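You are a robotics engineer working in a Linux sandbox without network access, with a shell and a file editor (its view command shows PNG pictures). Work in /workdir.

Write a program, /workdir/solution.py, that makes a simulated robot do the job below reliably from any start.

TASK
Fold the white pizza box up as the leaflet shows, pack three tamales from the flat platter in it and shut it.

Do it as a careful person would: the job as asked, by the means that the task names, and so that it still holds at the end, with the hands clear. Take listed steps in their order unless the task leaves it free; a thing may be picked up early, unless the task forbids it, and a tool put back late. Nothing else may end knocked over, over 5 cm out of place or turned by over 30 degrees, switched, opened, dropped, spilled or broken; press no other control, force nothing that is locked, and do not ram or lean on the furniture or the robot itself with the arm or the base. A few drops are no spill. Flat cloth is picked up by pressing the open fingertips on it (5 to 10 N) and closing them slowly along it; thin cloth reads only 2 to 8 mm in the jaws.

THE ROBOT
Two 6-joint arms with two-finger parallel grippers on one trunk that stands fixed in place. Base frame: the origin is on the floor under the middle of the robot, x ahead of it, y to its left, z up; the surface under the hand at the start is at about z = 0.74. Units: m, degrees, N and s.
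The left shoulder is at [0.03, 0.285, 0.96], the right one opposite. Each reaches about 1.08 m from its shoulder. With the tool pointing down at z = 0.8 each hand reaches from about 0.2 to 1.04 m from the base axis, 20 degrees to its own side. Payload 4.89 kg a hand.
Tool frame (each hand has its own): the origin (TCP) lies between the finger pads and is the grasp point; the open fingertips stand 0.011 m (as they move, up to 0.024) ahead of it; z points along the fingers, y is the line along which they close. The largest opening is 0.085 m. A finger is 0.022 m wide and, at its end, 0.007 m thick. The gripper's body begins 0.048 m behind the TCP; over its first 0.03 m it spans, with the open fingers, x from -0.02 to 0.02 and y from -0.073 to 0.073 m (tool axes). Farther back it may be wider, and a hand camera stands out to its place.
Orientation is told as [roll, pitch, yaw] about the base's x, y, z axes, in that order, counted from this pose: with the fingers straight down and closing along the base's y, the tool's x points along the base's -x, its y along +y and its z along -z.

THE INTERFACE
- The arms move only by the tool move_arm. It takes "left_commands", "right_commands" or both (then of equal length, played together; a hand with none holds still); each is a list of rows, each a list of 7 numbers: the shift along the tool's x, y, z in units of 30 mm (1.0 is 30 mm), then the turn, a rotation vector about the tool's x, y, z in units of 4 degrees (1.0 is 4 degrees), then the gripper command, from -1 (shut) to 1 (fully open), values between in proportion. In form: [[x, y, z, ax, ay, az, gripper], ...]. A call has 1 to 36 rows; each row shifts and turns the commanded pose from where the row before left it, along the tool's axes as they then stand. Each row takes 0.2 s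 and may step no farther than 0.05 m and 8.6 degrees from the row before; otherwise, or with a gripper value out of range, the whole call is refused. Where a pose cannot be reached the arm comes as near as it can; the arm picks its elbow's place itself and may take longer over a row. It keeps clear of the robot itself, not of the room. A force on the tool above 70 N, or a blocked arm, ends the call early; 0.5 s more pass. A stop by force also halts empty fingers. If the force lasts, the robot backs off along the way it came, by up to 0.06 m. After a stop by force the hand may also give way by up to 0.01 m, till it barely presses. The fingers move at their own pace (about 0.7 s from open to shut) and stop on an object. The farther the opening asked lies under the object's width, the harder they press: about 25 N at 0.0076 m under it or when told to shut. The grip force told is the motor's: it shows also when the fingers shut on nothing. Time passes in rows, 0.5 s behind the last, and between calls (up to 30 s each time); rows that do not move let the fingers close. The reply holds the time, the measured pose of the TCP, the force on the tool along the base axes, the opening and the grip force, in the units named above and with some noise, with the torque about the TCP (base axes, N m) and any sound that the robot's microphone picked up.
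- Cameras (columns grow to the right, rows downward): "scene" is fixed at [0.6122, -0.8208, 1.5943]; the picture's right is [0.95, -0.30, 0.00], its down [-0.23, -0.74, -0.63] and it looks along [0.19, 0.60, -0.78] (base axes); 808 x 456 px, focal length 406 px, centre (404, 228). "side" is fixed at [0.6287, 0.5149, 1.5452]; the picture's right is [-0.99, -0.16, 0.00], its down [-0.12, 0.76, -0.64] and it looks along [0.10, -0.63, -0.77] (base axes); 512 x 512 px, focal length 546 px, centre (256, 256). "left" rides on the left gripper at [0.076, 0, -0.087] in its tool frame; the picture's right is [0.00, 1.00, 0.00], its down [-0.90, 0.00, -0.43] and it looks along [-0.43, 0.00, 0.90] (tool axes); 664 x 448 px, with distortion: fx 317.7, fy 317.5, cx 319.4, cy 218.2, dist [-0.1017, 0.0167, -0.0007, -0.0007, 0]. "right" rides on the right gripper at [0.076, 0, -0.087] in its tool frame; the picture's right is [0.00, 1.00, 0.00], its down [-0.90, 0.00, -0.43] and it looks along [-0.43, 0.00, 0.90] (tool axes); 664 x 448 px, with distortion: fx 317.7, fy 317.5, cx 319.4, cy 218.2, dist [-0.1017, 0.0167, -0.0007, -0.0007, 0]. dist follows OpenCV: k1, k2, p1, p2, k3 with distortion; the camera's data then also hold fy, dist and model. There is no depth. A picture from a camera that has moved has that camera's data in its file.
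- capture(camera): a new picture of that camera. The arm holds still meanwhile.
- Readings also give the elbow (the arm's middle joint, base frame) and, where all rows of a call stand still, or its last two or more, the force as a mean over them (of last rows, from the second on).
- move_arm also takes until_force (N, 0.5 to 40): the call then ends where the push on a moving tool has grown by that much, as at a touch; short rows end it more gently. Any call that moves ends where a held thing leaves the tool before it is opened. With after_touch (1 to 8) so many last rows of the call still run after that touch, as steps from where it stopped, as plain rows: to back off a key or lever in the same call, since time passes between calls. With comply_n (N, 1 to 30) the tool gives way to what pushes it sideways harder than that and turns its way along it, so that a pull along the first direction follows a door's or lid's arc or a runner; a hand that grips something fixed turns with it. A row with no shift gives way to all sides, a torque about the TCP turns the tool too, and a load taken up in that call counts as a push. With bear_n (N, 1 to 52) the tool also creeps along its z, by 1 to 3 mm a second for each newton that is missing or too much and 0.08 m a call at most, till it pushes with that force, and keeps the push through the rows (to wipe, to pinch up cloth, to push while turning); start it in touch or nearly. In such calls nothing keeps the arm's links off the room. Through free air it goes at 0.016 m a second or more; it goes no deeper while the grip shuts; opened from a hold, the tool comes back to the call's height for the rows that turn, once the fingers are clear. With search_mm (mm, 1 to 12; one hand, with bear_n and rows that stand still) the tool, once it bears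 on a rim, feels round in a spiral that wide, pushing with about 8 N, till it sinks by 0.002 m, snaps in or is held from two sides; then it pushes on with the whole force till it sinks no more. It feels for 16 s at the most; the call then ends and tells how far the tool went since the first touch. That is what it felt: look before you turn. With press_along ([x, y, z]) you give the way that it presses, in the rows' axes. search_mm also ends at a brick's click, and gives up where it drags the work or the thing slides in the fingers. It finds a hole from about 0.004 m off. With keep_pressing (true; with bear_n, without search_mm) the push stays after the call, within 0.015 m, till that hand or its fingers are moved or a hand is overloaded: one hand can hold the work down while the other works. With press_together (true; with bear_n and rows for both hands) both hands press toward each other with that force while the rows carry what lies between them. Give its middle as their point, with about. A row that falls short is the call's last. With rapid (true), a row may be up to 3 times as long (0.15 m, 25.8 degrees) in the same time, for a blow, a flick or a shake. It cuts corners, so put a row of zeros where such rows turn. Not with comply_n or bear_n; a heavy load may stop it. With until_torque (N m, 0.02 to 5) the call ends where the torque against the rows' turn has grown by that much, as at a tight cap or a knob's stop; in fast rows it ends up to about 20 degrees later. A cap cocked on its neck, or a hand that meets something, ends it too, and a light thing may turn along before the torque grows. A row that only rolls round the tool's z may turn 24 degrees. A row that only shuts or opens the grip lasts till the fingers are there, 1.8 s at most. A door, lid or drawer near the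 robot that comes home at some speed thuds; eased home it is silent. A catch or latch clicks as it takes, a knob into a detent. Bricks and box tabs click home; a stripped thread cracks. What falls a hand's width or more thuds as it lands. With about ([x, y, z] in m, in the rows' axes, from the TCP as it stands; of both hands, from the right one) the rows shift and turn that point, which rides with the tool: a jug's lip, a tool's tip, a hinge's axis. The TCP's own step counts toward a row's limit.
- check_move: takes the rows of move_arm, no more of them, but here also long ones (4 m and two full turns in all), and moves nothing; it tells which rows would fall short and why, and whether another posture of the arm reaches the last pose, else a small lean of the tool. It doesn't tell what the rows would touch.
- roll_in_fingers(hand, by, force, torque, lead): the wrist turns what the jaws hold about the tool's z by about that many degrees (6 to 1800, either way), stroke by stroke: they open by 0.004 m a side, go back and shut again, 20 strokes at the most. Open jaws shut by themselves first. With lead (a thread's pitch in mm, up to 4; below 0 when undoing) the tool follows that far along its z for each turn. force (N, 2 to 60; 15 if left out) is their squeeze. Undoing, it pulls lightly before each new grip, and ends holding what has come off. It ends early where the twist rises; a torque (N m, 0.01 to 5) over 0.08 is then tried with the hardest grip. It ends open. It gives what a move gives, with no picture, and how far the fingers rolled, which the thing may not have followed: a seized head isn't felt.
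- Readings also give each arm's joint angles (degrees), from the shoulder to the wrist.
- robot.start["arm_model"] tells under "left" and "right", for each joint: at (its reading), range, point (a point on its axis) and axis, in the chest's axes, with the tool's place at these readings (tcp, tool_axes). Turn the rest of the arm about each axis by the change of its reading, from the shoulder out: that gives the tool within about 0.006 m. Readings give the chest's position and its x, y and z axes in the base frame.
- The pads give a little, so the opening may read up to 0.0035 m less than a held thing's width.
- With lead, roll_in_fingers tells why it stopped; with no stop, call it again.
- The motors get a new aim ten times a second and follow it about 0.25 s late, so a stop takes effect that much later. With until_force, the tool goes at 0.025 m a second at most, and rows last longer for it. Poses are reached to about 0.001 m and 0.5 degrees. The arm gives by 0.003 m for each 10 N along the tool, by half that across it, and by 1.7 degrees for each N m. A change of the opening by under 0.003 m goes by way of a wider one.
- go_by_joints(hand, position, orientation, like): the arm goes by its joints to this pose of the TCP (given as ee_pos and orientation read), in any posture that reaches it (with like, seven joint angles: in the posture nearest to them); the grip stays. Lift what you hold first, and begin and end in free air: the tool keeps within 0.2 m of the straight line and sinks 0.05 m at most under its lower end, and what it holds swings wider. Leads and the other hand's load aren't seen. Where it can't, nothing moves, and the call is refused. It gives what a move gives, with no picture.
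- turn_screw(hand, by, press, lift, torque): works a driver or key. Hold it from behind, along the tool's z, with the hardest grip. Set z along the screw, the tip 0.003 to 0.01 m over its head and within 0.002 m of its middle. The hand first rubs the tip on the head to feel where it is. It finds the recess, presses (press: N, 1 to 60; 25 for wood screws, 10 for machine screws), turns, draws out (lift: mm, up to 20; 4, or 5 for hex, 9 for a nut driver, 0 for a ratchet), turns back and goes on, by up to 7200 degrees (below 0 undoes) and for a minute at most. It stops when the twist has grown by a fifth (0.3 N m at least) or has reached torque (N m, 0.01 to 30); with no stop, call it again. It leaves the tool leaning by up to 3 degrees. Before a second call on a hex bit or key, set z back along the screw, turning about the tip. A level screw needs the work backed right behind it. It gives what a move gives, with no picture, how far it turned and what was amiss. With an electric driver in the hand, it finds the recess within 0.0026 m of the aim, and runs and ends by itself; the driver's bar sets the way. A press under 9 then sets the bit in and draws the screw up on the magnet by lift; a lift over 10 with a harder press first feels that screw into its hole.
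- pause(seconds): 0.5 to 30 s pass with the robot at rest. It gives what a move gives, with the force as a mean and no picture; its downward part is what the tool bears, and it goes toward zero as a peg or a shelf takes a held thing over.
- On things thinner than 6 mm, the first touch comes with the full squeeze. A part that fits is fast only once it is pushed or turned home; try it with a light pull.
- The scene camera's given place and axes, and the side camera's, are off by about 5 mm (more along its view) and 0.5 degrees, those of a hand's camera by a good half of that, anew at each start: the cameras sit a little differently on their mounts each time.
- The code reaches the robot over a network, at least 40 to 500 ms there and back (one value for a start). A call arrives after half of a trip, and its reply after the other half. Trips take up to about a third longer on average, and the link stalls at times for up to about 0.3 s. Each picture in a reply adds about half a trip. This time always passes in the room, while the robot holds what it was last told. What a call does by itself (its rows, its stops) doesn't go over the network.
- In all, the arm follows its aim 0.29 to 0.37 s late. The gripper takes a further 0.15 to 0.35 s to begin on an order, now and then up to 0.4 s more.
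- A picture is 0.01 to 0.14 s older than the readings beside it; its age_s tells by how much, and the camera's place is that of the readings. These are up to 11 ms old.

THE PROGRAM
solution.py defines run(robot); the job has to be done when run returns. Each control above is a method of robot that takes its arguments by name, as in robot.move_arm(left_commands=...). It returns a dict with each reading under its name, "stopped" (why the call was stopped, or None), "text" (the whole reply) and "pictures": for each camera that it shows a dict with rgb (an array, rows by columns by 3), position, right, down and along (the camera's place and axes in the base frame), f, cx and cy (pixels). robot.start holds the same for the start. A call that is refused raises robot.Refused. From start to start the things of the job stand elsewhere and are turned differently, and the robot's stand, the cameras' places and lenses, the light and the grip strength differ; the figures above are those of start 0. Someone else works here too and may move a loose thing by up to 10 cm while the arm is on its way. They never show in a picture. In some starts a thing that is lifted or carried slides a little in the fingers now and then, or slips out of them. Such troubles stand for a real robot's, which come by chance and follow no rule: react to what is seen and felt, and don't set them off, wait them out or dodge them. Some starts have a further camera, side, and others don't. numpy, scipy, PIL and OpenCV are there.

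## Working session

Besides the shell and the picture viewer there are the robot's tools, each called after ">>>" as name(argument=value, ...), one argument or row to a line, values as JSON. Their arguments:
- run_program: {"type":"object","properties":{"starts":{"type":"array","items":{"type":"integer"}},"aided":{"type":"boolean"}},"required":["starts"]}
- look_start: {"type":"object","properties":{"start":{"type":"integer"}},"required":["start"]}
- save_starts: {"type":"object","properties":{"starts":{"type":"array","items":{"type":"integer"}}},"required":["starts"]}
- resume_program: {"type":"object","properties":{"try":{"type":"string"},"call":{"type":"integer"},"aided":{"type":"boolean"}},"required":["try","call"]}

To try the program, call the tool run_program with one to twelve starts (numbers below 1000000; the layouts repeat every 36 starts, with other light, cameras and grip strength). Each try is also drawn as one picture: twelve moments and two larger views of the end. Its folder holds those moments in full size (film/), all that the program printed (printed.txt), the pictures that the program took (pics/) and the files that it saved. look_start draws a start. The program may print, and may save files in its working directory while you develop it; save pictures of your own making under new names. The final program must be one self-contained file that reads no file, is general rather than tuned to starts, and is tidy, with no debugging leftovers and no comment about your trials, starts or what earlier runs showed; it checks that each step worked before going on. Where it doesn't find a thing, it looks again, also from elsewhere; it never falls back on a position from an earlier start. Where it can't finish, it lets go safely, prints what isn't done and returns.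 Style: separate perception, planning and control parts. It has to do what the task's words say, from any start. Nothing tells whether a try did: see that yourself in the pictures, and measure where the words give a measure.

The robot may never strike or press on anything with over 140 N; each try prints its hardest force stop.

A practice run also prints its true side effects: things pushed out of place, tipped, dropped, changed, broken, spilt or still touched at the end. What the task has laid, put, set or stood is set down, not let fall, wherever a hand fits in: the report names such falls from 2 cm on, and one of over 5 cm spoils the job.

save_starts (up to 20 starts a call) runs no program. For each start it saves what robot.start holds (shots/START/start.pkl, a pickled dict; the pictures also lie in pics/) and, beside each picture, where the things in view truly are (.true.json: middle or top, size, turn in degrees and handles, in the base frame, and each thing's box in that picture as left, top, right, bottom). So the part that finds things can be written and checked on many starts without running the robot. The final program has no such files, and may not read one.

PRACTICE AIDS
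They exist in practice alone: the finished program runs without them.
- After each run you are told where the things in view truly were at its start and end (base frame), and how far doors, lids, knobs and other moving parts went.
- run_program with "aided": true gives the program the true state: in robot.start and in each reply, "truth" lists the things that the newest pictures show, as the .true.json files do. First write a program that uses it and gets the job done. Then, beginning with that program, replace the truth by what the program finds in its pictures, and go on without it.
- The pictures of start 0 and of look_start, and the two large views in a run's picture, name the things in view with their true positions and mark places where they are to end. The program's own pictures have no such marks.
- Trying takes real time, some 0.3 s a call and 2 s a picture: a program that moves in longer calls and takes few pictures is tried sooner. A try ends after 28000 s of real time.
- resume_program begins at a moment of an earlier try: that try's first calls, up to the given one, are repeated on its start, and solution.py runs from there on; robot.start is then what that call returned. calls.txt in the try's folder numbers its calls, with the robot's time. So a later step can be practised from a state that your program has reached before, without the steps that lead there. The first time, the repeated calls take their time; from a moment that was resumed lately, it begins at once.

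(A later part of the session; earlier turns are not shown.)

>>> run_program(
  starts=[1,2,3,4,5,6,7,8,9,10,11,29],
  aided=true,
)

```text
start 1: the program ran to its end; ended at 10 s after 7 calls; force stops 0; side effects: none; picture: runs/013_start1/film.png
truly, at the start (base frame, m): white pizza box middle [0.76, -0.084, 0.741], turned 160.0 degrees; tamale middle [0.881, 0.356, 0.759], turned -50.0 degrees; white pizza box inside top [0.759, -0.085, 0.743], turned 160.0 degrees; tamale middle [0.76, 0.267, 0.759], turned -51.0 degrees; tamale middle [0.82, 0.311, 0.759], turned -56.0 degrees; white pizza box right back ear middle [0.614, -0.156, 0.741], turned to 0.0 degrees (shut 90.0, open 0.0); white pizza box right side middle [0.654, -0.045, 0.741], turned to -0.0 degrees (shut 90.0, open 0.0); white pizza box right lid wing middle [0.583, -0.269, 0.741], turned to 0.0 degrees (shut 90.0, open 0.0); white pizza box back wall middle [0.72, -0.195, 0.741], turned to -0.0 degrees (shut 90.0, open 0.0); white pizza box lid middle [0.681, -0.301, 0.741], turned to 0.0 degrees (shut 90.0, open 0.0); white pizza box right front ear middle [0.694, 0.065, 0.741], turned to -0.0 degrees (shut 90.0, open 0.0); flat platter middle [0.82, 0.311, 0.744], turned -54.0 degrees; white pizza box lid flap middle [0.644, -0.403, 0.741], turned to 0.0 degrees (shut 90.0, open 0.0); white pizza box left back ear middle [0.826, -0.233, 0.741], turned to 0.0 degrees (shut 90.0, open 0.0); white pizza box front wall middle [0.8, 0.028, 0.741], turned to -0.0 degrees (shut 90.0, open 0.0); white pizza box left lid wing middle [0.777, -0.339, 0.741], turned to 0.0 degrees (shut 90.0, open 0.0)
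truly, at the end (base frame, m): white pizza box middle [0.76, -0.084, 0.741], turned 160.0 degrees; tamale middle [0.881, 0.356, 0.759], turned -50.0 degrees; white pizza box inside top [0.759, -0.085, 0.743], turned 160.0 degrees; tamale middle [0.76, 0.267, 0.759], turned -51.0 degrees; tamale middle [0.82, 0.311, 0.759], turned -56.0 degrees; white pizza box lid middle [0.681, -0.301, 0.741], turned to 0.0 degrees (shut 90.0, open 0.0); white pizza box left lid wing middle [0.777, -0.339, 0.741], turned to 0.0 degrees (shut 90.0, open 0.0); white pizza box back wall middle [0.72, -0.195, 0.741], turned to -0.0 degrees (shut 90.0, open 0.0); white pizza box left back ear middle [0.826, -0.233, 0.741], turned to 0.0 degrees (shut 90.0, open 0.0); white pizza box lid flap middle [0.644, -0.403, 0.741], turned to 0.0 degrees (shut 90.0, open 0.0); white pizza box right lid wing middle [0.583, -0.269, 0.741], turned to 0.0 degrees (shut 90.0, open 0.0); white pizza box right back ear middle [0.614, -0.156, 0.741], turned to 0.0 degrees (shut 90.0, open 0.0); white pizza box wall top middle [0.811, 0.056, 0.741], turned to -0.0 degrees (shut 90.0, open 0.0); white pizza box front wall middle [0.8, 0.028, 0.741], turned to -0.0 degrees (shut 90.0, open 0.0); white pizza box inner wall middle [0.821, 0.083, 0.741], turned to -0.0 degrees (shut 90.0, open 0.0); white pizza box left front ear middle [0.906, -0.012, 0.741], turned to -0.0 degrees (shut 90.0, open 0.0)
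truly, parts that move: white pizza box right back ear turns from 90 (shut) to 0 (open) degrees: 0 at the start, 0 to 0 on the way, 0 at the end; white pizza box right side turns from 90 (shut) to 0 (open) degrees: -0 at the start, -0 to -0 on the way, -0 at the end; white pizza box right lid wing turns from 90 (shut) to 0 (open) degrees: 0 at the start, 0 to 0 on the way, 0 at the end; white pizza box back wall turns from 90 (shut) to 0 (open) degrees: -0 at the start, -0 to -0 on the way, -0 at the end; white pizza box lid turns from 90 (shut) to 0 (open) degrees: 0 at the start, 0 to 0 on the way, 0 at the end; white pizza box right front ear turns from 90 (shut) to 0 (open) degrees: -0 at the start, -0 to -0 on the way, -0 at the end; white pizza box lid flap turns from 90 (shut) to 0 (open) degrees: 0 at the start, 0 to 0 on the way, 0 at the end; white pizza box left back ear turns from 90 (shut) to 0 (open) degrees: 0 at the start, 0 to 0 on the way, 0 at the end
time_s: 9.9
left_ee_pos: [0.8297, 0.0468, 1.0785]
left_orientation: [0.3, -4.9, -89.9]
left_ft_force: [0.1, -0.5, -0.8]
left_torque: [0.0, 0.01, 0.04]
left_opening: 0.0856
left_grip_force: 0.1
left_joint angles: [15.5, 62.7, 0.0, 2.9, 67.2, 85.3, -74.3]
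left_elbow: [0.4232, 0.3116, 1.1544]
left hand out of reach, approached as far as the arm can: row 4 (row 4: joint 3 at its end (1 is at the shoulder); short by 0.027 m and 0.0 degrees)
right_ee_pos: [0.7205, -0.3001, 1.02]
right_orientation: [0.0, -4.9, 90.0]
right_ft_force: [-0.4, 0.2, -0.3]
right_torque: [-0.03, 0.01, 0.0]
right_opening: 0.0852
right_grip_force: 0.0
right_joint angles: [-3.0, 23.9, 0.0, 79.0, 102.5, 85.2, -93.0]
right_elbow: [0.2328, -0.422, 1.3495]
left joints allow a turn about the tool's z of: [100.0, -250.0]
chest position: [0.0, 0.0001, 0.9598]
chest axes: [[1.0, 0.0, -0.0001], [0.0, 1.0, 0.0], [0.0001, 0.0, 1.0]]
{'stopped': None, 'time_s': 9.9, 'left_ee_pos': [0.8297, 0.0468, 1.0785], 'left_orientation': [0.3, -4.9, -89.9], 'left_ft_force': [0.1, -0.5, -0.8], 'left_torque': [0.0, 0.01, 0.04], 'left_opening': 0.0856, 'left_grip_force': 0.1, 'left_joint angles': [15.5, 62.7, 0.0, 2.9, 67.2, 85.3, -74.3], 'left_elbow': [0.4232, 0.3116, 1.1544], 'left hand out of reach, approached as far as the arm can': 'row 4 (row 4: joint 3 at its end (1 is at the shoulder); short by 0.027 m and 0.0 degrees)', 'right_ee_pos': [0.7205, -0.3001, 1.02], 'right_orientation': [0.0, -4.9, 90.0], 'right_ft_force': [-0.4, 0.2, -0.3], 'right_torque': [-0.03, 0.01, 0.0], 'right_opening': 0.0852, 'right_grip_force': 0.0, 'right_joint angles': [-3.0, 23.9, 0.0, 79.0, 102.5, 85.2, -93.0], 'right_elbow': [0.2328, -0.422, 1.3495], "left joints allow a turn about the tool's z of": [100.0, -250.0], 'chest position': [0.0, 0.0001, 0.9598], 'chest axes': [[1.0, 0.0, -0.0001], [0.0, 1.0, 0.0], [0.0001, 0.0, 1.0]]}

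start 2: the program ran to its end; ended at 8 s after 7 calls; force stops 0; side effects: none; picture: runs/013_start2/film.png
truly, at the start (base frame, m): white pizza box middle [0.845, -0.123, 0.741], turned 146.0 degrees; tamale middle [0.917, 0.254, 0.759], turned 141.0 degrees; white pizza box inside top [0.844, -0.124, 0.743], turned 146.0 degrees; tamale middle [0.868, 0.198, 0.759], turned 136.0 degrees; tamale middle [0.818, 0.142, 0.759], turned 142.0 degrees; white pizza box right lid wing middle [0.629, -0.26, 0.741], turned to 0.0 degrees (shut 90.0, open 0.0); white pizza box right back ear middle [0.686, -0.157, 0.741], turned to 0.0 degrees (shut 90.0, open 0.0); white pizza box lid middle [0.716, -0.314, 0.741], turned to -0.0 degrees (shut 90.0, open 0.0); white pizza box lid flap middle [0.655, -0.404, 0.741], turned to 0.0 degrees (shut 90.0, open 0.0); white pizza box back wall middle [0.779, -0.221, 0.741], turned to -0.0 degrees (shut 90.0, open 0.0); white pizza box right side middle [0.752, -0.059, 0.741], turned to 0.0 degrees (shut 90.0, open 0.0); white pizza box left lid wing middle [0.799, -0.375, 0.741], turned to 0.0 degrees (shut 90.0, open 0.0)
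truly, at the end (base frame, m): white pizza box middle [0.845, -0.123, 0.741], turned 146.0 degrees; tamale middle [0.917, 0.254, 0.759], turned 141.0 degrees; white pizza box inside top [0.844, -0.124, 0.743], turned 146.0 degrees; tamale middle [0.868, 0.198, 0.759], turned 136.0 degrees; tamale middle [0.818, 0.142, 0.759], turned 142.0 degrees; white pizza box lid middle [0.716, -0.314, 0.741], turned to -0.0 degrees (shut 90.0, open 0.0); white pizza box left lid wing middle [0.799, -0.375, 0.741], turned to 0.0 degrees (shut 90.0, open 0.0); white pizza box lid flap middle [0.655, -0.404, 0.741], turned to 0.0 degrees (shut 90.0, open 0.0); white pizza box right lid wing middle [0.629, -0.26, 0.741], turned to 0.0 degrees (shut 90.0, open 0.0); white pizza box back wall middle [0.779, -0.221, 0.741], turned to -0.0 degrees (shut 90.0, open 0.0); white pizza box left back ear middle [0.873, -0.284, 0.741], turned to 0.0 degrees (shut 90.0, open 0.0); white pizza box right back ear middle [0.686, -0.157, 0.741], turned to 0.0 degrees (shut 90.0, open 0.0); white pizza box right front ear middle [0.818, 0.038, 0.741], turned to -0.0 degrees (shut 90.0, open 0.0); white pizza box front wall middle [0.912, -0.025, 0.741], turned to -0.0 degrees (shut 90.0, open 0.0); white pizza box right side middle [0.752, -0.059, 0.741], turned to 0.0 degrees (shut 90.0, open 0.0); white pizza box wall top middle [0.929, 0.0, 0.741], turned to -0.0 degrees (shut 90.0, open 0.0)
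truly, parts that move: white pizza box right lid wing turns from 90 (shut) to 0 (open) degrees: 0 at the start, 0 to 0 on the way, 0 at the end; white pizza box right back ear turns from 90 (shut) to 0 (open) degrees: 0 at the start, 0 to 0 on the way, 0 at the end; white pizza box lid turns from 90 (shut) to 0 (open) degrees: -0 at the start, -0 to -0 on the way, -0 at the end; white pizza box lid flap turns from 90 (shut) to 0 (open) degrees: 0 at the start, 0 to 0 on the way, 0 at the end; white pizza box back wall turns from 90 (shut) to 0 (open) degrees: -0 at the start, -0 to -0 on the way, -0 at the end; white pizza box right side turns from 90 (shut) to 0 (open) degrees: 0 at the start, 0 to 0 on the way, 0 at the end; white pizza box left lid wing turns from 90 (shut) to 0 (open) degrees: 0 at the start, 0 to 0 on the way, 0 at the end; white pizza box left back ear turns from 90 (shut) to 0 (open) degrees: 0 at the start, 0 to 0 on the way, 0 at the end
time_s: 8.2
left_ee_pos: [0.8191, 0.0208, 1.0753]
left_orientation: [0.2, -5.0, -89.9]
left_ft_force: [-0.2, 0.9, 0.3]
left_torque: [-0.03, 0.02, -0.01]
left_opening: 0.0855
left_grip_force: 0.1
left_joint angles: [17.4, 63.8, 0.0, 1.2, 66.8, 85.3, -72.4]
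left_elbow: [0.4243, 0.2972, 1.1473]
left hand out of reach, approached as far as the arm can: row 4 (row 4: joint 3 at its end (1 is at the shoulder); short by 0.039 m and 0.0 degrees)
right_ee_pos: [0.7198, -0.3322, 1.0197]
right_orientation: [-0.2, -4.8, 89.9]
right_ft_force: [-0.6, -0.8, -0.8]
right_torque: [-0.02, 0.0, 0.0]
right_opening: 0.0851
right_grip_force: 0.0
right_joint angles: [-5.8, 23.2, 0.0, 80.1, 102.9, 85.2, -95.8]
right_elbow: [0.2299, -0.4291, 1.3487]
left joints allow a turn about the tool's z of: [100.0, -240.0]
chest position: [-0.0002, 0.0, 0.96]
chest axes: [[1.0, 0.0, 0.0001], [0.0, 1.0, 0.0], [-0.0001, 0.0, 1.0]]
{'stopped': None, 'time_s': 8.2, 'left_ee_pos': [0.8191, 0.0208, 1.0753], 'left_orientation': [0.2, -5.0, -89.9], 'left_ft_force': [-0.2, 0.9, 0.3], 'left_torque': [-0.03, 0.02, -0.01], 'left_opening': 0.0855, 'left_grip_force': 0.1, 'left_joint angles': [17.4, 63.8, 0.0, 1.2, 66.8, 85.3, -72.4], 'left_elbow': [0.4243, 0.2972, 1.1473], 'left hand out of reach, approached as far as the arm can': 'row 4 (row 4: joint 3 at its end (1 is at the shoulder); short by 0.039 m and 0.0 degrees)', 'right_ee_pos': [0.7198, -0.3322, 1.0197], 'right_orientation': [-0.2, -4.8, 89.9], 'right_ft_force': [-0.6, -0.8, -0.8], 'right_torque': [-0.02, 0.0, 0.0], 'right_opening': 0.0851, 'right_grip_force': 0.0, 'right_joint angles': [-5.8, 23.2, 0.0, 80.1, 102.9, 85.2, -95.8], 'right_elbow': [0.2299, -0.4291, 1.3487], "left joints allow a turn about the tool's z of": [100.0, -240.0], 'chest position': [-0.0002, 0.0, 0.96], 'chest axes': [[1.0, 0.0, 0.0001], [0.0, 1.0, 0.0], [-0.0001, 0.0, 1.0]]}

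start 3: the program ran to its end; ended at 10 s after 7 calls; force stops 0; side effects: none; picture: runs/013_start3/film.png
truly, at the start (base frame, m): white pizza box middle [0.781, -0.102, 0.741], turned 146.0 degrees; tamale middle [0.78, 0.176, 0.759], turned 115.0 degrees; white pizza box inside top [0.78, -0.104, 0.743], turned 146.0 degrees; tamale middle [0.92, 0.229, 0.759], turned 114.0 degrees; tamale middle [0.85, 0.202, 0.759], turned 109.0 degrees; white pizza box right lid wing middle [0.564, -0.238, 0.741], turned to 0.0 degrees (shut 90.0, open 0.0); white pizza box lid middle [0.651, -0.293, 0.741], turned to -0.0 degrees (shut 90.0, open 0.0); white pizza box right back ear middle [0.622, -0.135, 0.741], turned to 0.0 degrees (shut 90.0, open 0.0); white pizza box lid flap middle [0.589, -0.382, 0.741], turned to 0.0 degrees (shut 90.0, open 0.0); white pizza box back wall middle [0.715, -0.2, 0.741], turned to -0.0 degrees (shut 90.0, open 0.0); flat platter middle [0.85, 0.202, 0.744], turned 111.0 degrees; white pizza box left lid wing middle [0.733, -0.354, 0.741], turned to 0.0 degrees (shut 90.0, open 0.0); white pizza box right side middle [0.688, -0.038, 0.741], turned to 0.0 degrees (shut 90.0, open 0.0); white pizza box left back ear middle [0.808, -0.263, 0.741], turned to 0.0 degrees (shut 90.0, open 0.0); white pizza box right front ear middle [0.755, 0.059, 0.741], turned to -0.0 degrees (shut 90.0, open 0.0)
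truly, at the end (base frame, m): white pizza box middle [0.781, -0.102, 0.741], turned 146.0 degrees; tamale middle [0.78, 0.176, 0.759], turned 115.0 degrees; white pizza box inside top [0.78, -0.104, 0.743], turned 146.0 degrees; tamale middle [0.92, 0.229, 0.759], turned 114.0 degrees; tamale middle [0.85, 0.202, 0.759], turned 109.0 degrees; white pizza box left lid wing middle [0.733, -0.354, 0.741], turned to 0.0 degrees (shut 90.0, open 0.0); white pizza box lid middle [0.651, -0.293, 0.741], turned to -0.0 degrees (shut 90.0, open 0.0); white pizza box left back ear middle [0.808, -0.263, 0.741], turned to 0.0 degrees (shut 90.0, open 0.0); white pizza box back wall middle [0.715, -0.2, 0.741], turned to -0.0 degrees (shut 90.0, open 0.0); white pizza box lid flap middle [0.589, -0.382, 0.741], turned to 0.0 degrees (shut 90.0, open 0.0); white pizza box right lid wing middle [0.564, -0.238, 0.741], turned to 0.0 degrees (shut 90.0, open 0.0); white pizza box wall top middle [0.865, 0.02, 0.741], turned to -0.0 degrees (shut 90.0, open 0.0); white pizza box front wall middle [0.848, -0.005, 0.741], turned to -0.0 degrees (shut 90.0, open 0.0); white pizza box inner wall middle [0.882, 0.044, 0.741], turned to -0.0 degrees (shut 90.0, open 0.0); white pizza box right back ear middle [0.622, -0.135, 0.741], turned to 0.0 degrees (shut 90.0, open 0.0); white pizza box right front ear middle [0.755, 0.059, 0.741], turned to -0.0 degrees (shut 90.0, open 0.0)
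truly, parts that move: white pizza box right lid wing turns from 90 (shut) to 0 (open) degrees: 0 at the start, 0 to 0 on the way, 0 at the end; white pizza box lid turns from 90 (shut) to 0 (open) degrees: -0 at the start, -0 to -0 on the way, -0 at the end; white pizza box right back ear turns from 90 (shut) to 0 (open) degrees: 0 at the start, 0 to 0 on the way, 0 at the end; white pizza box lid flap turns from 90 (shut) to 0 (open) degrees: 0 at the start, 0 to 0 on the way, 0 at the end; white pizza box back wall turns from 90 (shut) to 0 (open) degrees: -0 at the start, -0 to -0 on the way, -0 at the end; white pizza box left lid wing turns from 90 (shut) to 0 (open) degrees: 0 at the start, 0 to 0 on the way, 0 at the end; white pizza box right side turns from 90 (shut) to 0 (open) degrees: 0 at the start, 0 to 0 on the way, 0 at the end; white pizza box left back ear turns from 90 (shut) to 0 (open) degrees: 0 at the start, 0 to 0 on the way, 0 at the end
time_s: 10.2
left_ee_pos: [0.8264, 0.0404, 1.0787]
left_orientation: [0.1, -5.2, -89.8]
left_ft_force: [-0.1, 0.1, -0.1]
left_torque: [-0.01, -0.03, -0.01]
left_opening: 0.0851
left_grip_force: 0.0
left_joint angles: [15.9, 63.5, 0.0, 1.1, 66.2, 85.1, -73.8]
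left_elbow: [0.4243, 0.3099, 1.149]
left hand out of reach, approached as far as the arm can: row 4 (row 4: joint 3 at its end (1 is at the shoulder); short by 0.031 m and 0.0 degrees)
right_ee_pos: [0.7192, -0.3113, 1.0191]
right_orientation: [-0.2, -4.7, 89.9]
right_ft_force: [0.1, -0.1, 0.0]
right_torque: [0.01, -0.03, 0.03]
right_opening: 0.0852
right_grip_force: 0.1
right_joint angles: [-4.0, 23.5, 0.0, 79.7, 103.0, 85.3, -93.9]
right_elbow: [0.2274, -0.4242, 1.3464]
left joints allow a turn about the tool's z of: [100.0, -250.0]
chest position: [-0.0001, -0.0001, 0.96]
chest axes: [[1.0, 0.0, 0.0001], [0.0, 1.0, 0.0], [-0.0001, 0.0, 1.0]]
{'stopped': None, 'time_s': 10.2, 'left_ee_pos': [0.8264, 0.0404, 1.0787], 'left_orientation': [0.1, -5.2, -89.8], 'left_ft_force': [-0.1, 0.1, -0.1], 'left_torque': [-0.01, -0.03, -0.01], 'left_opening': 0.0851, 'left_grip_force': 0.0, 'left_joint angles': [15.9, 63.5, 0.0, 1.1, 66.2, 85.1, -73.8], 'left_elbow': [0.4243, 0.3099, 1.149], 'left hand out of reach, approached as far as the arm can': 'row 4 (row 4: joint 3 at its end (1 is at the shoulder); short by 0.031 m and 0.0 degrees)', 'right_ee_pos': [0.7192, -0.3113, 1.0191], 'right_orientation': [-0.2, -4.7, 89.9], 'right_ft_force': [0.1, -0.1, 0.0], 'right_torque': [0.01, -0.03, 0.03], 'right_opening': 0.0852, 'right_grip_force': 0.1, 'right_joint angles': [-4.0, 23.5, 0.0, 79.7, 103.0, 85.3, -93.9], 'right_elbow': [0.2274, -0.4242, 1.3464], "left joints allow a turn about the tool's z of": [100.0, -250.0], 'chest position': [-0.0001, -0.0001, 0.96], 'chest axes': [[1.0, 0.0, 0.0001], [0.0, 1.0, 0.0], [-0.0001, 0.0, 1.0]]}

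start 4: the program ran to its end; ended at 8 s after 7 calls; force stops 0; side effects: none; picture: runs/013_start4/film.png
truly, at the start (base frame, m): white pizza box middle [0.825, -0.168, 0.741], turned 178.0 degrees; tamale middle [0.856, 0.215, 0.759], turned 35.0 degrees; white pizza box inside top [0.825, -0.17, 0.743], turned 178.0 degrees; tamale middle [0.901, 0.155, 0.759], turned 40.0 degrees; tamale middle [0.81, 0.275, 0.759], turned 41.0 degrees; white pizza box right side middle [0.712, -0.164, 0.741], turned to 0.0 degrees (shut 90.0, open 0.0); white pizza box right back ear middle [0.708, -0.282, 0.741], turned to 0.0 degrees (shut 90.0, open 0.0); white pizza box right front ear middle [0.716, -0.047, 0.741], turned to -0.0 degrees (shut 90.0, open 0.0); white pizza box right lid wing middle [0.714, -0.399, 0.741], turned to 0.0 degrees (shut 90.0, open 0.0); white pizza box back wall middle [0.821, -0.286, 0.741], turned to -0.0 degrees (shut 90.0, open 0.0); white pizza box front wall middle [0.829, -0.05, 0.741], turned to -0.0 degrees (shut 90.0, open 0.0); white pizza box wall top middle [0.83, -0.02, 0.741], turned to -0.0 degrees (shut 90.0, open 0.0); white pizza box lid middle [0.817, -0.399, 0.741], turned to 0.0 degrees (shut 90.0, open 0.0); white pizza box inner wall middle [0.831, 0.009, 0.741], turned to -0.0 degrees (shut 90.0, open 0.0)
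truly, at the end (base frame, m): white pizza box middle [0.825, -0.168, 0.741], turned 178.0 degrees; tamale middle [0.856, 0.215, 0.759], turned 35.0 degrees; white pizza box inside top [0.825, -0.17, 0.743], turned 178.0 degrees; tamale middle [0.901, 0.155, 0.759], turned 40.0 degrees; tamale middle [0.81, 0.275, 0.759], turned 41.0 degrees; white pizza box right lid wing middle [0.714, -0.399, 0.741], turned to 0.0 degrees (shut 90.0, open 0.0); white pizza box lid middle [0.817, -0.399, 0.741], turned to 0.0 degrees (shut 90.0, open 0.0); white pizza box right back ear middle [0.708, -0.282, 0.741], turned to 0.0 degrees (shut 90.0, open 0.0); white pizza box back wall middle [0.821, -0.286, 0.741], turned to -0.0 degrees (shut 90.0, open 0.0); white pizza box lid flap middle [0.814, -0.508, 0.741], turned to 0.0 degrees (shut 90.0, open 0.0); white pizza box wall top middle [0.83, -0.02, 0.741], turned to -0.0 degrees (shut 90.0, open 0.0); white pizza box front wall middle [0.829, -0.05, 0.741], turned to -0.0 degrees (shut 90.0, open 0.0); white pizza box inner wall middle [0.831, 0.009, 0.741], turned to -0.0 degrees (shut 90.0, open 0.0); white pizza box right front ear middle [0.716, -0.047, 0.741], turned to -0.0 degrees (shut 90.0, open 0.0); white pizza box left lid wing middle [0.92, -0.406, 0.741], turned to 0.0 degrees (shut 90.0, open 0.0); white pizza box left front ear middle [0.942, -0.054, 0.741], turned to -0.0 degrees (shut 90.0, open 0.0)
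truly, parts that move: white pizza box right side turns from 90 (shut) to 0 (open) degrees: 0 at the start, 0 to 0 on the way, 0 at the end; white pizza box right back ear turns from 90 (shut) to 0 (open) degrees: 0 at the start, 0 to 0 on the way, 0 at the end; white pizza box right front ear turns from 90 (shut) to 0 (open) degrees: -0 at the start, -0 to -0 on the way, -0 at the end; white pizza box right lid wing turns from 90 (shut) to 0 (open) degrees: 0 at the start, 0 to 0 on the way, 0 at the end; white pizza box back wall turns from 90 (shut) to 0 (open) degrees: -0 at the start, -0 to -0 on the way, -0 at the end; white pizza box front wall turns from 90 (shut) to 0 (open) degrees: -0 at the start, -0 to -0 on the way, -0 at the end; white pizza box wall top turns from 90 (shut) to 0 (open) degrees: -0 at the start, -0 to -0 on the way, -0 at the end; white pizza box lid turns from 90 (shut) to 0 (open) degrees: 0 at the start, 0 to 0 on the way, 0 at the end
time_s: 8.1
left_ee_pos: [0.8001, -0.0254, 1.0643]
left_orientation: [0.1, -5.1, -89.7]
left_ft_force: [-0.8, 0.2, 0.8]
left_torque: [0.01, -0.01, 0.02]
left_opening: 0.0852
left_grip_force: 0.0
left_joint angles: [20.8, 64.2, 0.0, 2.3, 68.4, 85.3, -68.8]
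left_elbow: [0.4151, 0.2777, 1.1436]
left hand out of reach, approached as far as the arm can: row 3 (row 3: joint 3 at its end (1 is at the shoulder); short by 0.012 m and 0.0 degrees)
right_ee_pos: [0.7197, -0.3876, 1.0206]
right_orientation: [-0.2, -5.0, 90.2]
right_ft_force: [0.5, 0.1, 0.9]
right_torque: [-0.03, -0.02, -0.01]
right_opening: 0.0853
right_grip_force: 0.1
right_joint angles: [-10.7, 22.6, 0.0, 80.5, 102.4, 85.1, -101.0]
right_elbow: [0.2225, -0.4446, 1.3502]
left joints allow a turn about the tool's z of: [100.0, -240.0]
chest position: [-0.0, 0.0, 0.96]
chest axes: [[1.0, 0.0, 0.0], [0.0, 1.0, 0.0], [0.0, 0.0, 1.0]]
{'stopped': None, 'time_s': 8.1, 'left_ee_pos': [0.8001, -0.0254, 1.0643], 'left_orientation': [0.1, -5.1, -89.7], 'left_ft_force': [-0.8, 0.2, 0.8], 'left_torque': [0.01, -0.01, 0.02], 'left_opening': 0.0852, 'left_grip_force': 0.0, 'left_joint angles': [20.8, 64.2, 0.0, 2.3, 68.4, 85.3, -68.8], 'left_elbow': [0.4151, 0.2777, 1.1436], 'left hand out of reach, approached as far as the arm can': 'row 3 (row 3: joint 3 at its end (1 is at the shoulder); short by 0.012 m and 0.0 degrees)', 'right_ee_pos': [0.7197, -0.3876, 1.0206], 'right_orientation': [-0.2, -5.0, 90.2], 'right_ft_force': [0.5, 0.1, 0.9], 'right_torque': [-0.03, -0.02, -0.01], 'right_opening': 0.0853, 'right_grip_force': 0.1, 'right_joint angles': [-10.7, 22.6, 0.0, 80.5, 102.4, 85.1, -101.0], 'right_elbow': [0.2225, -0.4446, 1.3502], "left joints allow a turn about the tool's z of": [100.0, -240.0], 'chest position': [-0.0, 0.0, 0.96], 'chest axes': [[1.0, 0.0, 0.0], [0.0, 1.0, 0.0], [0.0, 0.0, 1.0]]}

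start 5: the program ran to its end; ended at 9 s after 7 calls; force stops 0; side effects: none; picture: runs/013_start5/film.png
truly, at the start (base frame, m): white pizza box middle [0.78, 0.052, 0.741], turned 175.0 degrees; tamale middle [0.982, 0.244, 0.759], turned -162.0 degrees; white pizza box inside top [0.78, 0.051, 0.743], turned 175.0 degrees; tamale middle [0.964, 0.317, 0.759], turned -168.0 degrees; tamale middle [0.946, 0.389, 0.759], turned -163.0 degrees; white pizza box right back ear middle [0.657, -0.055, 0.741], turned to 0.0 degrees (shut 90.0, open 0.0); white pizza box right lid wing middle [0.657, -0.172, 0.741], turned to 0.0 degrees (shut 90.0, open 0.0); white pizza box right side middle [0.667, 0.062, 0.741], turned to -0.0 degrees (shut 90.0, open 0.0); white pizza box right front ear middle [0.678, 0.179, 0.741], turned to -0.0 degrees (shut 90.0, open 0.0); white pizza box back wall middle [0.769, -0.066, 0.741], turned to -0.0 degrees (shut 90.0, open 0.0); white pizza box lid middle [0.759, -0.178, 0.741], turned to -0.0 degrees (shut 90.0, open 0.0); white pizza box inner wall middle [0.796, 0.229, 0.741], turned to -0.0 degrees (shut 90.0, open 0.0); white pizza box wall top middle [0.793, 0.2, 0.741], turned to -0.0 degrees (shut 90.0, open 0.0); white pizza box lid flap middle [0.75, -0.286, 0.741], turned to 0.0 degrees (shut 90.0, open 0.0); white pizza box front wall middle [0.791, 0.17, 0.741], turned to -0.0 degrees (shut 90.0, open 0.0); white pizza box left back ear middle [0.882, -0.075, 0.741], turned to 0.0 degrees (shut 90.0, open 0.0)
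truly, at the end (base frame, m): white pizza box middle [0.78, 0.052, 0.741], turned 175.0 degrees; tamale middle [0.982, 0.244, 0.759], turned -162.0 degrees; white pizza box inside top [0.78, 0.051, 0.743], turned 175.0 degrees; tamale middle [0.964, 0.317, 0.759], turned -168.0 degrees; tamale middle [0.946, 0.389, 0.759], turned -163.0 degrees; white pizza box lid middle [0.759, -0.178, 0.741], turned to -0.0 degrees (shut 90.0, open 0.0); white pizza box right lid wing middle [0.657, -0.172, 0.741], turned to 0.0 degrees (shut 90.0, open 0.0); white pizza box back wall middle [0.769, -0.066, 0.741], turned to -0.0 degrees (shut 90.0, open 0.0); white pizza box lid flap middle [0.75, -0.286, 0.741], turned to 0.0 degrees (shut 90.0, open 0.0); white pizza box right back ear middle [0.657, -0.055, 0.741], turned to 0.0 degrees (shut 90.0, open 0.0); white pizza box left lid wing middle [0.861, -0.191, 0.741], turned to 0.0 degrees (shut 90.0, open 0.0); white pizza box left back ear middle [0.882, -0.075, 0.741], turned to 0.0 degrees (shut 90.0, open 0.0); white pizza box left front ear middle [0.903, 0.159, 0.741], turned to -0.0 degrees (shut 90.0, open 0.0); white pizza box front wall middle [0.791, 0.17, 0.741], turned to -0.0 degrees (shut 90.0, open 0.0); white pizza box wall top middle [0.793, 0.2, 0.741], turned to -0.0 degrees (shut 90.0, open 0.0); white pizza box right side middle [0.667, 0.062, 0.741], turned to -0.0 degrees (shut 90.0, open 0.0)
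truly, parts that move: white pizza box right back ear turns from 90 (shut) to 0 (open) degrees: 0 at the start, 0 to 0 on the way, 0 at the end; white pizza box right lid wing turns from 90 (shut) to 0 (open) degrees: 0 at the start, 0 to 0 on the way, 0 at the end; white pizza box right side turns from 90 (shut) to 0 (open) degrees: -0 at the start, -0 to -0 on the way, -0 at the end; white pizza box right front ear turns from 90 (shut) to 0 (open) degrees: -0 at the start, -0 to -0 on the way, -0 at the end; white pizza box back wall turns from 90 (shut) to 0 (open) degrees: -0 at the start, -0 to -0 on the way, -0 at the end; white pizza box lid turns from 90 (shut) to 0 (open) degrees: -0 at the start, -0 to -0 on the way, -0 at the end; white pizza box inner wall turns from 90 (shut) to 0 (open) degrees: -0 at the start, -0 to -0 on the way, -0 at the end; white pizza box wall top turns from 90 (shut) to 0 (open) degrees: -0 at the start, -0 to -0 on the way, -0 at the end
time_s: 9.4
left_ee_pos: [0.8547, 0.1322, 1.094]
left_orientation: [0.2, -5.1, -89.8]
left_ft_force: [-0.4, 0.6, 0.5]
left_torque: [0.0, 0.02, -0.02]
left_opening: 0.0853
left_grip_force: 0.1
left_joint angles: [9.3, 61.6, 0.0, 2.6, 65.1, 85.0, -80.4]
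left_elbow: [0.4293, 0.3509, 1.1618]
left hand out of reach, approached as far as the arm can: row 5 (row 5: joint 3 at its end (1 is at the shoulder); short by 0.035 m and 0.0 degrees)
right_ee_pos: [0.72, -0.1668, 1.0196]
right_orientation: [-0.2, -4.8, 89.8]
right_ft_force: [0.1, 1.3, -0.1]
right_torque: [0.02, 0.02, 0.04]
right_opening: 0.0852
right_grip_force: 0.1
right_joint angles: [8.4, 28.3, 0.0, 72.8, 102.0, 85.3, -81.4]
right_elbow: [0.2594, -0.3824, 1.3341]
left joints allow a turn about the tool's z of: [90.0, -250.0]
chest position: [0.0004, 0.0, 0.96]
chest axes: [[1.0, 0.0, 0.0], [0.0, 1.0, -0.0001], [0.0, 0.0001, 1.0]]
{'stopped': None, 'time_s': 9.4, 'left_ee_pos': [0.8547, 0.1322, 1.094], 'left_orientation': [0.2, -5.1, -89.8], 'left_ft_force': [-0.4, 0.6, 0.5], 'left_torque': [0.0, 0.02, -0.02], 'left_opening': 0.0853, 'left_grip_force': 0.1, 'left_joint angles': [9.3, 61.6, 0.0, 2.6, 65.1, 85.0, -80.4], 'left_elbow': [0.4293, 0.3509, 1.1618], 'left hand out of reach, approached as far as the arm can': 'row 5 (row 5: joint 3 at its end (1 is at the shoulder); short by 0.035 m and 0.0 degrees)', 'right_ee_pos': [0.72, -0.1668, 1.0196], 'right_orientation': [-0.2, -4.8, 89.8], 'right_ft_force': [0.1, 1.3, -0.1], 'right_torque': [0.02, 0.02, 0.04], 'right_opening': 0.0852, 'right_grip_force': 0.1, 'right_joint angles': [8.4, 28.3, 0.0, 72.8, 102.0, 85.3, -81.4], 'right_elbow': [0.2594, -0.3824, 1.3341], "left joints allow a turn about the tool's z of": [90.0, -250.0], 'chest position': [0.0004, 0.0, 0.96], 'chest axes': [[1.0, 0.0, 0.0], [0.0, 1.0, -0.0001], [0.0, 0.0001, 1.0]]}

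start 6: the program ran to its end; ended at 9 s after 7 calls; force stops 0; side effects: none; picture: runs/013_start6/film.png
truly, at the start (base frame, m): white pizza box middle [0.745, -0.103, 0.741], turned 165.0 degrees; tamale middle [0.925, 0.29, 0.759], turned 140.0 degrees; white pizza box inside top [0.745, -0.104, 0.743], turned 165.0 degrees; tamale middle [0.823, 0.181, 0.759], turned 141.0 degrees; tamale middle [0.874, 0.235, 0.759], turned 135.0 degrees; white pizza box right back ear middle [0.606, -0.187, 0.741], turned to 0.0 degrees (shut 90.0, open 0.0); white pizza box right side middle [0.636, -0.074, 0.741], turned to -0.0 degrees (shut 90.0, open 0.0); white pizza box right front ear middle [0.666, 0.04, 0.741], turned to -0.0 degrees (shut 90.0, open 0.0); white pizza box right lid wing middle [0.585, -0.303, 0.741], turned to 0.0 degrees (shut 90.0, open 0.0); white pizza box back wall middle [0.715, -0.217, 0.741], turned to -0.0 degrees (shut 90.0, open 0.0); white pizza box lid middle [0.686, -0.326, 0.741], turned to -0.0 degrees (shut 90.0, open 0.0); white pizza box front wall middle [0.775, 0.012, 0.741], turned to -0.0 degrees (shut 90.0, open 0.0); white pizza box wall top middle [0.783, 0.041, 0.741], turned to -0.0 degrees (shut 90.0, open 0.0); white pizza box inner wall middle [0.791, 0.069, 0.741], turned to -0.0 degrees (shut 90.0, open 0.0); white pizza box left back ear middle [0.824, -0.245, 0.741], turned to 0.0 degrees (shut 90.0, open 0.0); white pizza box left side middle [0.854, -0.132, 0.741], turned to -0.0 degrees (shut 90.0, open 0.0)
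truly, at the end (base frame, m): white pizza box middle [0.745, -0.103, 0.741], turned 165.0 degrees; tamale middle [0.925, 0.29, 0.759], turned 140.0 degrees; white pizza box inside top [0.745, -0.104, 0.743], turned 165.0 degrees; tamale middle [0.823, 0.181, 0.759], turned 141.0 degrees; tamale middle [0.874, 0.235, 0.759], turned 135.0 degrees; white pizza box lid middle [0.686, -0.326, 0.741], turned to -0.0 degrees (shut 90.0, open 0.0); white pizza box left lid wing middle [0.784, -0.356, 0.741], turned to 0.0 degrees (shut 90.0, open 0.0); white pizza box back wall middle [0.715, -0.217, 0.741], turned to -0.0 degrees (shut 90.0, open 0.0); white pizza box lid flap middle [0.658, -0.431, 0.741], turned to 0.0 degrees (shut 90.0, open 0.0); white pizza box left back ear middle [0.824, -0.245, 0.741], turned to 0.0 degrees (shut 90.0, open 0.0); white pizza box right lid wing middle [0.585, -0.303, 0.741], turned to 0.0 degrees (shut 90.0, open 0.0); white pizza box right back ear middle [0.606, -0.187, 0.741], turned to 0.0 degrees (shut 90.0, open 0.0); white pizza box wall top middle [0.783, 0.041, 0.741], turned to -0.0 degrees (shut 90.0, open 0.0); white pizza box inner wall middle [0.791, 0.069, 0.741], turned to -0.0 degrees (shut 90.0, open 0.0); white pizza box front wall middle [0.775, 0.012, 0.741], turned to -0.0 degrees (shut 90.0, open 0.0); white pizza box left front ear middle [0.884, -0.018, 0.741], turned to -0.0 degrees (shut 90.0, open 0.0)
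truly, parts that move: white pizza box right back ear turns from 90 (shut) to 0 (open) degrees: 0 at the start, 0 to 0 on the way, 0 at the end; white pizza box right side turns from 90 (shut) to 0 (open) degrees: -0 at the start, -0 to -0 on the way, -0 at the end; white pizza box right front ear turns from 90 (shut) to 0 (open) degrees: -0 at the start, -0 to -0 on the way, -0 at the end; white pizza box right lid wing turns from 90 (shut) to 0 (open) degrees: 0 at the start, 0 to 0 on the way, 0 at the end; white pizza box back wall turns from 90 (shut) to 0 (open) degrees: -0 at the start, -0 to -0 on the way, -0 at the end; white pizza box lid turns from 90 (shut) to 0 (open) degrees: -0 at the start, -0 to -0 on the way, -0 at the end; white pizza box front wall turns from 90 (shut) to 0 (open) degrees: -0 at the start, -0 to -0 on the way, -0 at the end; white pizza box wall top turns from 90 (shut) to 0 (open) degrees: -0 at the start, -0 to -0 on the way, -0 at the end
time_s: 8.9
left_ee_pos: [0.8254, 0.0339, 1.0772]
left_orientation: [0.4, -5.1, -90.0]
left_ft_force: [-0.7, 0.4, -0.4]
left_torque: [0.02, 0.0, -0.04]
left_opening: 0.0853
left_grip_force: 0.1
left_joint angles: [16.4, 63.4, 0.0, 1.8, 67.0, 85.2, -73.5]
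left_elbow: [0.4227, 0.3079, 1.1532]
left hand out of reach, approached as far as the arm can: row 4 (row 4: joint 3 at its end (1 is at the shoulder); short by 0.031 m and 0.0 degrees)
right_ee_pos: [0.7201, -0.3201, 1.0204]
right_orientation: [-0.1, -5.0, 90.2]
right_ft_force: [0.7, 0.1, -0.2]
right_torque: [0.02, 0.0, 0.0]
right_opening: 0.0853
right_grip_force: 0.0
right_joint angles: [-4.8, 23.4, 0.0, 79.5, 102.6, 85.0, -95.0]
right_elbow: [0.2289, -0.4266, 1.3512]
left joints allow a turn about the tool's z of: [100.0, -240.0]
chest position: [0.0002, 0.0001, 0.9599]
chest axes: [[1.0, 0.0, 0.0], [0.0, 1.0, 0.0], [0.0, 0.0, 1.0]]
{'stopped': None, 'time_s': 8.9, 'left_ee_pos': [0.8254, 0.0339, 1.0772], 'left_orientation': [0.4, -5.1, -90.0], 'left_ft_force': [-0.7, 0.4, -0.4], 'left_torque': [0.02, 0.0, -0.04], 'left_opening': 0.0853, 'left_grip_force': 0.1, 'left_joint angles': [16.4, 63.4, 0.0, 1.8, 67.0, 85.2, -73.5], 'left_elbow': [0.4227, 0.3079, 1.1532], 'left hand out of reach, approached as far as the arm can': 'row 4 (row 4: joint 3 at its end (1 is at the shoulder); short by 0.031 m and 0.0 degrees)', 'right_ee_pos': [0.7201, -0.3201, 1.0204], 'right_orientation': [-0.1, -5.0, 90.2], 'right_ft_force': [0.7, 0.1, -0.2], 'right_torque': [0.02, 0.0, 0.0], 'right_opening': 0.0853, 'right_grip_force': 0.0, 'right_joint angles': [-4.8, 23.4, 0.0, 79.5, 102.6, 85.0, -95.0], 'right_elbow': [0.2289, -0.4266, 1.3512], "left joints allow a turn about the tool's z of": [100.0, -240.0], 'chest position': [0.0002, 0.0001, 0.9599], 'chest axes': [[1.0, 0.0, 0.0], [0.0, 1.0, 0.0], [0.0, 0.0, 1.0]]}

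start 7: the program ran to its end; ended at 9 s after 7 calls; force stops 0; side effects: none; picture: runs/013_start7/film.png
truly, at the start (base frame, m): white pizza box middle [0.763, -0.062, 0.741], turned -160.0 degrees; tamale middle [0.776, 0.33, 0.759], turned -111.0 degrees; white pizza box inside top [0.763, -0.064, 0.743], turned -160.0 degrees; tamale middle [0.844, 0.299, 0.759], turned -116.0 degrees; tamale middle [0.913, 0.268, 0.759], turned -110.0 degrees; white pizza box right side middle [0.657, -0.102, 0.741], turned to 0.0 degrees (shut 90.0, open 0.0); white pizza box right front ear middle [0.616, 0.008, 0.741], turned to -0.0 degrees (shut 90.0, open 0.0); white pizza box right back ear middle [0.698, -0.212, 0.741], turned to 0.0 degrees (shut 90.0, open 0.0); white pizza box front wall middle [0.721, 0.049, 0.741], turned to -0.0 degrees (shut 90.0, open 0.0); white pizza box wall top middle [0.711, 0.077, 0.741], turned to -0.0 degrees (shut 90.0, open 0.0); white pizza box inner wall middle [0.701, 0.104, 0.741], turned to -0.0 degrees (shut 90.0, open 0.0); flat platter middle [0.844, 0.299, 0.744], turned -114.0 degrees; white pizza box back wall middle [0.804, -0.173, 0.741], turned to -0.0 degrees (shut 90.0, open 0.0); white pizza box right lid wing middle [0.749, -0.318, 0.741], turned to 0.0 degrees (shut 90.0, open 0.0); white pizza box left side middle [0.869, -0.023, 0.741], turned to 0.0 degrees (shut 90.0, open 0.0); white pizza box left front ear middle [0.828, 0.087, 0.741], turned to -0.0 degrees (shut 90.0, open 0.0)
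truly, at the end (base frame, m): white pizza box middle [0.763, -0.062, 0.741], turned -160.0 degrees; tamale middle [0.776, 0.33, 0.759], turned -111.0 degrees; white pizza box inside top [0.763, -0.064, 0.743], turned -160.0 degrees; tamale middle [0.844, 0.299, 0.759], turned -116.0 degrees; tamale middle [0.913, 0.268, 0.759], turned -110.0 degrees; white pizza box right lid wing middle [0.749, -0.318, 0.741], turned to 0.0 degrees (shut 90.0, open 0.0); white pizza box right back ear middle [0.698, -0.212, 0.741], turned to 0.0 degrees (shut 90.0, open 0.0); white pizza box lid middle [0.844, -0.279, 0.741], turned to 0.0 degrees (shut 90.0, open 0.0); white pizza box back wall middle [0.804, -0.173, 0.741], turned to -0.0 degrees (shut 90.0, open 0.0); white pizza box right side middle [0.657, -0.102, 0.741], turned to 0.0 degrees (shut 90.0, open 0.0); white pizza box lid flap middle [0.882, -0.38, 0.741], turned to 0.0 degrees (shut 90.0, open 0.0); white pizza box left front ear middle [0.828, 0.087, 0.741], turned to -0.0 degrees (shut 90.0, open 0.0); white pizza box left side middle [0.869, -0.023, 0.741], turned to 0.0 degrees (shut 90.0, open 0.0); white pizza box left lid wing middle [0.941, -0.246, 0.741], turned to 0.0 degrees (shut 90.0, open 0.0); white pizza box front wall middle [0.721, 0.049, 0.741], turned to -0.0 degrees (shut 90.0, open 0.0); white pizza box wall top middle [0.711, 0.077, 0.741], turned to -0.0 degrees (shut 90.0, open 0.0)
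truly, parts that move: white pizza box right side turns from 90 (shut) to 0 (open) degrees: 0 at the start, 0 to 0 on the way, 0 at the end; white pizza box right front ear turns from 90 (shut) to 0 (open) degrees: -0 at the start, -0 to -0 on the way, -0 at the end; white pizza box right back ear turns from 90 (shut) to 0 (open) degrees: 0 at the start, 0 to 0 on the way, 0 at the end; white pizza box front wall turns from 90 (shut) to 0 (open) degrees: -0 at the start, -0 to -0 on the way, -0 at the end; white pizza box wall top turns from 90 (shut) to 0 (open) degrees: -0 at the start, -0 to -0 on the way, -0 at the end; white pizza box inner wall turns from 90 (shut) to 0 (open) degrees: -0 at the start, -0 to -0 on the way, -0 at the end; white pizza box back wall turns from 90 (shut) to 0 (open) degrees: -0 at the start, -0 to -0 on the way, -0 at the end; white pizza box right lid wing turns from 90 (shut) to 0 (open) degrees: 0 at the start, 0 to 0 on the way, 0 at the end
time_s: 9.1
left_ee_pos: [0.8363, 0.0637, 1.0826]
left_orientation: [0.5, -5.2, -90.1]
left_ft_force: [-0.5, -0.1, -0.2]
left_torque: [-0.02, -0.04, 0.01]
left_opening: 0.0853
left_grip_force: 0.0
left_joint angles: [14.2, 62.6, 0.0, 2.6, 66.9, 85.1, -75.7]
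left_elbow: [0.4226, 0.3193, 1.1572]
left hand out of reach, approached as far as the arm can: row 4 (row 4: joint 3 at its end (1 is at the shoulder); short by 0.02 m and 0.0 degrees)
right_ee_pos: [0.7201, -0.2776, 1.02]
right_orientation: [0.1, -4.8, 89.9]
right_ft_force: [0.4, -0.5, -0.2]
right_torque: [-0.01, 0.01, -0.01]
right_opening: 0.0853
right_grip_force: 0.1
right_joint angles: [-1.1, 24.4, 0.0, 78.2, 102.4, 85.2, -90.9]
right_elbow: [0.2373, -0.4154, 1.3488]
left joints allow a turn about the tool's z of: [100.0, -250.0]
chest position: [-0.0003, 0.0002, 0.9601]
chest axes: [[1.0, 0.0001, 0.0002], [-0.0001, 1.0, -0.0001], [-0.0002, 0.0001, 1.0]]
{'stopped': None, 'time_s': 9.1, 'left_ee_pos': [0.8363, 0.0637, 1.0826], 'left_orientation': [0.5, -5.2, -90.1], 'left_ft_force': [-0.5, -0.1, -0.2], 'left_torque': [-0.02, -0.04, 0.01], 'left_opening': 0.0853, 'left_grip_force': 0.0, 'left_joint angles': [14.2, 62.6, 0.0, 2.6, 66.9, 85.1, -75.7], 'left_elbow': [0.4226, 0.3193, 1.1572], 'left hand out of reach, approached as far as the arm can': 'row 4 (row 4: joint 3 at its end (1 is at the shoulder); short by 0.02 m and 0.0 degrees)', 'right_ee_pos': [0.7201, -0.2776, 1.02], 'right_orientation': [0.1, -4.8, 89.9], 'right_ft_force': [0.4, -0.5, -0.2], 'right_torque': [-0.01, 0.01, -0.01], 'right_opening': 0.0853, 'right_grip_force': 0.1, 'right_joint angles': [-1.1, 24.4, 0.0, 78.2, 102.4, 85.2, -90.9], 'right_elbow': [0.2373, -0.4154, 1.3488], "left joints allow a turn about the tool's z of": [100.0, -250.0], 'chest position': [-0.0003, 0.0002, 0.9601], 'chest axes': [[1.0, 0.0001, 0.0002], [-0.0001, 1.0, -0.0001], [-0.0002, 0.0001, 1.0]]}

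start 8: the program ran to its end; ended at 10 s after 7 calls; force stops 0; side effects: none; picture: runs/013_start8/film.png
truly, at the start (base frame, m): white pizza box middle [0.812, -0.187, 0.741], turned 144.0 degrees; tamale middle [0.769, 0.152, 0.759], turned -144.0 degrees; white pizza box inside top [0.811, -0.188, 0.743], turned 144.0 degrees; tamale middle [0.69, 0.279, 0.759], turned -145.0 degrees; tamale middle [0.729, 0.215, 0.759], turned -150.0 degrees; white pizza box right back ear middle [0.651, -0.215, 0.741], turned to 0.0 degrees (shut 90.0, open 0.0); white pizza box back wall middle [0.742, -0.282, 0.741], turned to -0.0 degrees (shut 90.0, open 0.0); white pizza box right side middle [0.721, -0.12, 0.741], turned to 0.0 degrees (shut 90.0, open 0.0); white pizza box right lid wing middle [0.59, -0.315, 0.741], turned to 0.0 degrees (shut 90.0, open 0.0); white pizza box lid middle [0.675, -0.373, 0.741], turned to 0.0 degrees (shut 90.0, open 0.0); white pizza box left back ear middle [0.833, -0.349, 0.741], turned to 0.0 degrees (shut 90.0, open 0.0); white pizza box right front ear middle [0.791, -0.025, 0.741], turned to -0.0 degrees (shut 90.0, open 0.0); white pizza box left side middle [0.903, -0.254, 0.741], turned to 0.0 degrees (shut 90.0, open 0.0); white pizza box front wall middle [0.882, -0.092, 0.741], turned to -0.0 degrees (shut 90.0, open 0.0); white pizza box left lid wing middle [0.756, -0.437, 0.741], turned to 0.0 degrees (shut 90.0, open 0.0); white pizza box lid flap middle [0.611, -0.46, 0.741], turned to 0.0 degrees (shut 90.0, open 0.0)
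truly, at the end (base frame, m): white pizza box middle [0.812, -0.187, 0.741], turned 144.0 degrees; tamale middle [0.769, 0.152, 0.759], turned -144.0 degrees; white pizza box inside top [0.811, -0.188, 0.743], turned 144.0 degrees; tamale middle [0.69, 0.279, 0.759], turned -145.0 degrees; tamale middle [0.729, 0.215, 0.759], turned -150.0 degrees; white pizza box lid middle [0.675, -0.373, 0.741], turned to 0.0 degrees (shut 90.0, open 0.0); white pizza box left lid wing middle [0.756, -0.437, 0.741], turned to 0.0 degrees (shut 90.0, open 0.0); white pizza box back wall middle [0.742, -0.282, 0.741], turned to -0.0 degrees (shut 90.0, open 0.0); white pizza box left back ear middle [0.833, -0.349, 0.741], turned to 0.0 degrees (shut 90.0, open 0.0); white pizza box lid flap middle [0.611, -0.46, 0.741], turned to 0.0 degrees (shut 90.0, open 0.0); white pizza box right lid wing middle [0.59, -0.315, 0.741], turned to 0.0 degrees (shut 90.0, open 0.0); white pizza box right front ear middle [0.791, -0.025, 0.741], turned to -0.0 degrees (shut 90.0, open 0.0); white pizza box right back ear middle [0.651, -0.215, 0.741], turned to 0.0 degrees (shut 90.0, open 0.0); white pizza box front wall middle [0.882, -0.092, 0.741], turned to -0.0 degrees (shut 90.0, open 0.0); white pizza box wall top middle [0.9, -0.068, 0.741], turned to -0.0 degrees (shut 90.0, open 0.0); white pizza box inner wall middle [0.917, -0.044, 0.741], turned to -0.0 degrees (shut 90.0, open 0.0)
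truly, parts that move: white pizza box right back ear turns from 90 (shut) to 0 (open) degrees: 0 at the start, 0 to 0 on the way, 0 at the end; white pizza box back wall turns from 90 (shut) to 0 (open) degrees: -0 at the start, -0 to -0 on the way, -0 at the end; white pizza box right side turns from 90 (shut) to 0 (open) degrees: 0 at the start, 0 to 0 on the way, 0 at the end; white pizza box right lid wing turns from 90 (shut) to 0 (open) degrees: 0 at the start, 0 to 0 on the way, 0 at the end; white pizza box lid turns from 90 (shut) to 0 (open) degrees: 0 at the start, 0 to 0 on the way, 0 at the end; white pizza box left back ear turns from 90 (shut) to 0 (open) degrees: 0 at the start, 0 to 0 on the way, 0 at the end; white pizza box right front ear turns from 90 (shut) to 0 (open) degrees: -0 at the start, -0 to -0 on the way, -0 at the end; white pizza box left side turns from 90 (shut) to 0 (open) degrees: 0 at the start, 0 to 0 on the way, 0 at the end
time_s: 10.2
left_ee_pos: [0.7989, -0.0287, 1.0658]
left_orientation: [0.4, -5.2, -90.0]
left_ft_force: [0.8, 0.4, 0.1]
left_torque: [-0.03, -0.01, 0.03]
left_opening: 0.0852
left_grip_force: 0.1
left_joint angles: [21.0, 64.2, 0.0, 2.0, 68.4, 85.3, -68.9]
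left_elbow: [0.4131, 0.277, 1.1452]
left hand out of reach, approached as far as the arm can: row 3 (row 3: joint 3 at its end (1 is at the shoulder); short by 0.011 m and 0.0 degrees)
right_ee_pos: [0.7205, -0.395, 1.0211]
right_orientation: [0.0, -4.8, 90.0]
right_ft_force: [-0.6, 0.2, -0.2]
right_torque: [0.02, 0.01, -0.02]
right_opening: 0.0853
right_grip_force: 0.0
right_joint angles: [-11.3, 22.8, 0.0, 80.2, 102.0, 85.3, -101.4]
right_elbow: [0.2232, -0.4453, 1.3482]
left joints allow a turn about the tool's z of: [100.0, -240.0]
chest position: [0.0002, -0.0, 0.96]
chest axes: [[1.0, 0.0, 0.0], [0.0, 1.0, 0.0], [0.0, 0.0, 1.0]]
{'stopped': None, 'time_s': 10.2, 'left_ee_pos': [0.7989, -0.0287, 1.0658], 'left_orientation': [0.4, -5.2, -90.0], 'left_ft_force': [0.8, 0.4, 0.1], 'left_torque': [-0.03, -0.01, 0.03], 'left_opening': 0.0852, 'left_grip_force': 0.1, 'left_joint angles': [21.0, 64.2, 0.0, 2.0, 68.4, 85.3, -68.9], 'left_elbow': [0.4131, 0.277, 1.1452], 'left hand out of reach, approached as far as the arm can': 'row 3 (row 3: joint 3 at its end (1 is at the shoulder); short by 0.011 m and 0.0 degrees)', 'right_ee_pos': [0.7205, -0.395, 1.0211], 'right_orientation': [0.0, -4.8, 90.0], 'right_ft_force': [-0.6, 0.2, -0.2], 'right_torque': [0.02, 0.01, -0.02], 'right_opening': 0.0853, 'right_grip_force': 0.0, 'right_joint angles': [-11.3, 22.8, 0.0, 80.2, 102.0, 85.3, -101.4], 'right_elbow': [0.2232, -0.4453, 1.3482], "left joints allow a turn about the tool's z of": [100.0, -240.0], 'chest position': [0.0002, -0.0, 0.96], 'chest axes': [[1.0, 0.0, 0.0], [0.0, 1.0, 0.0], [0.0, 0.0, 1.0]]}

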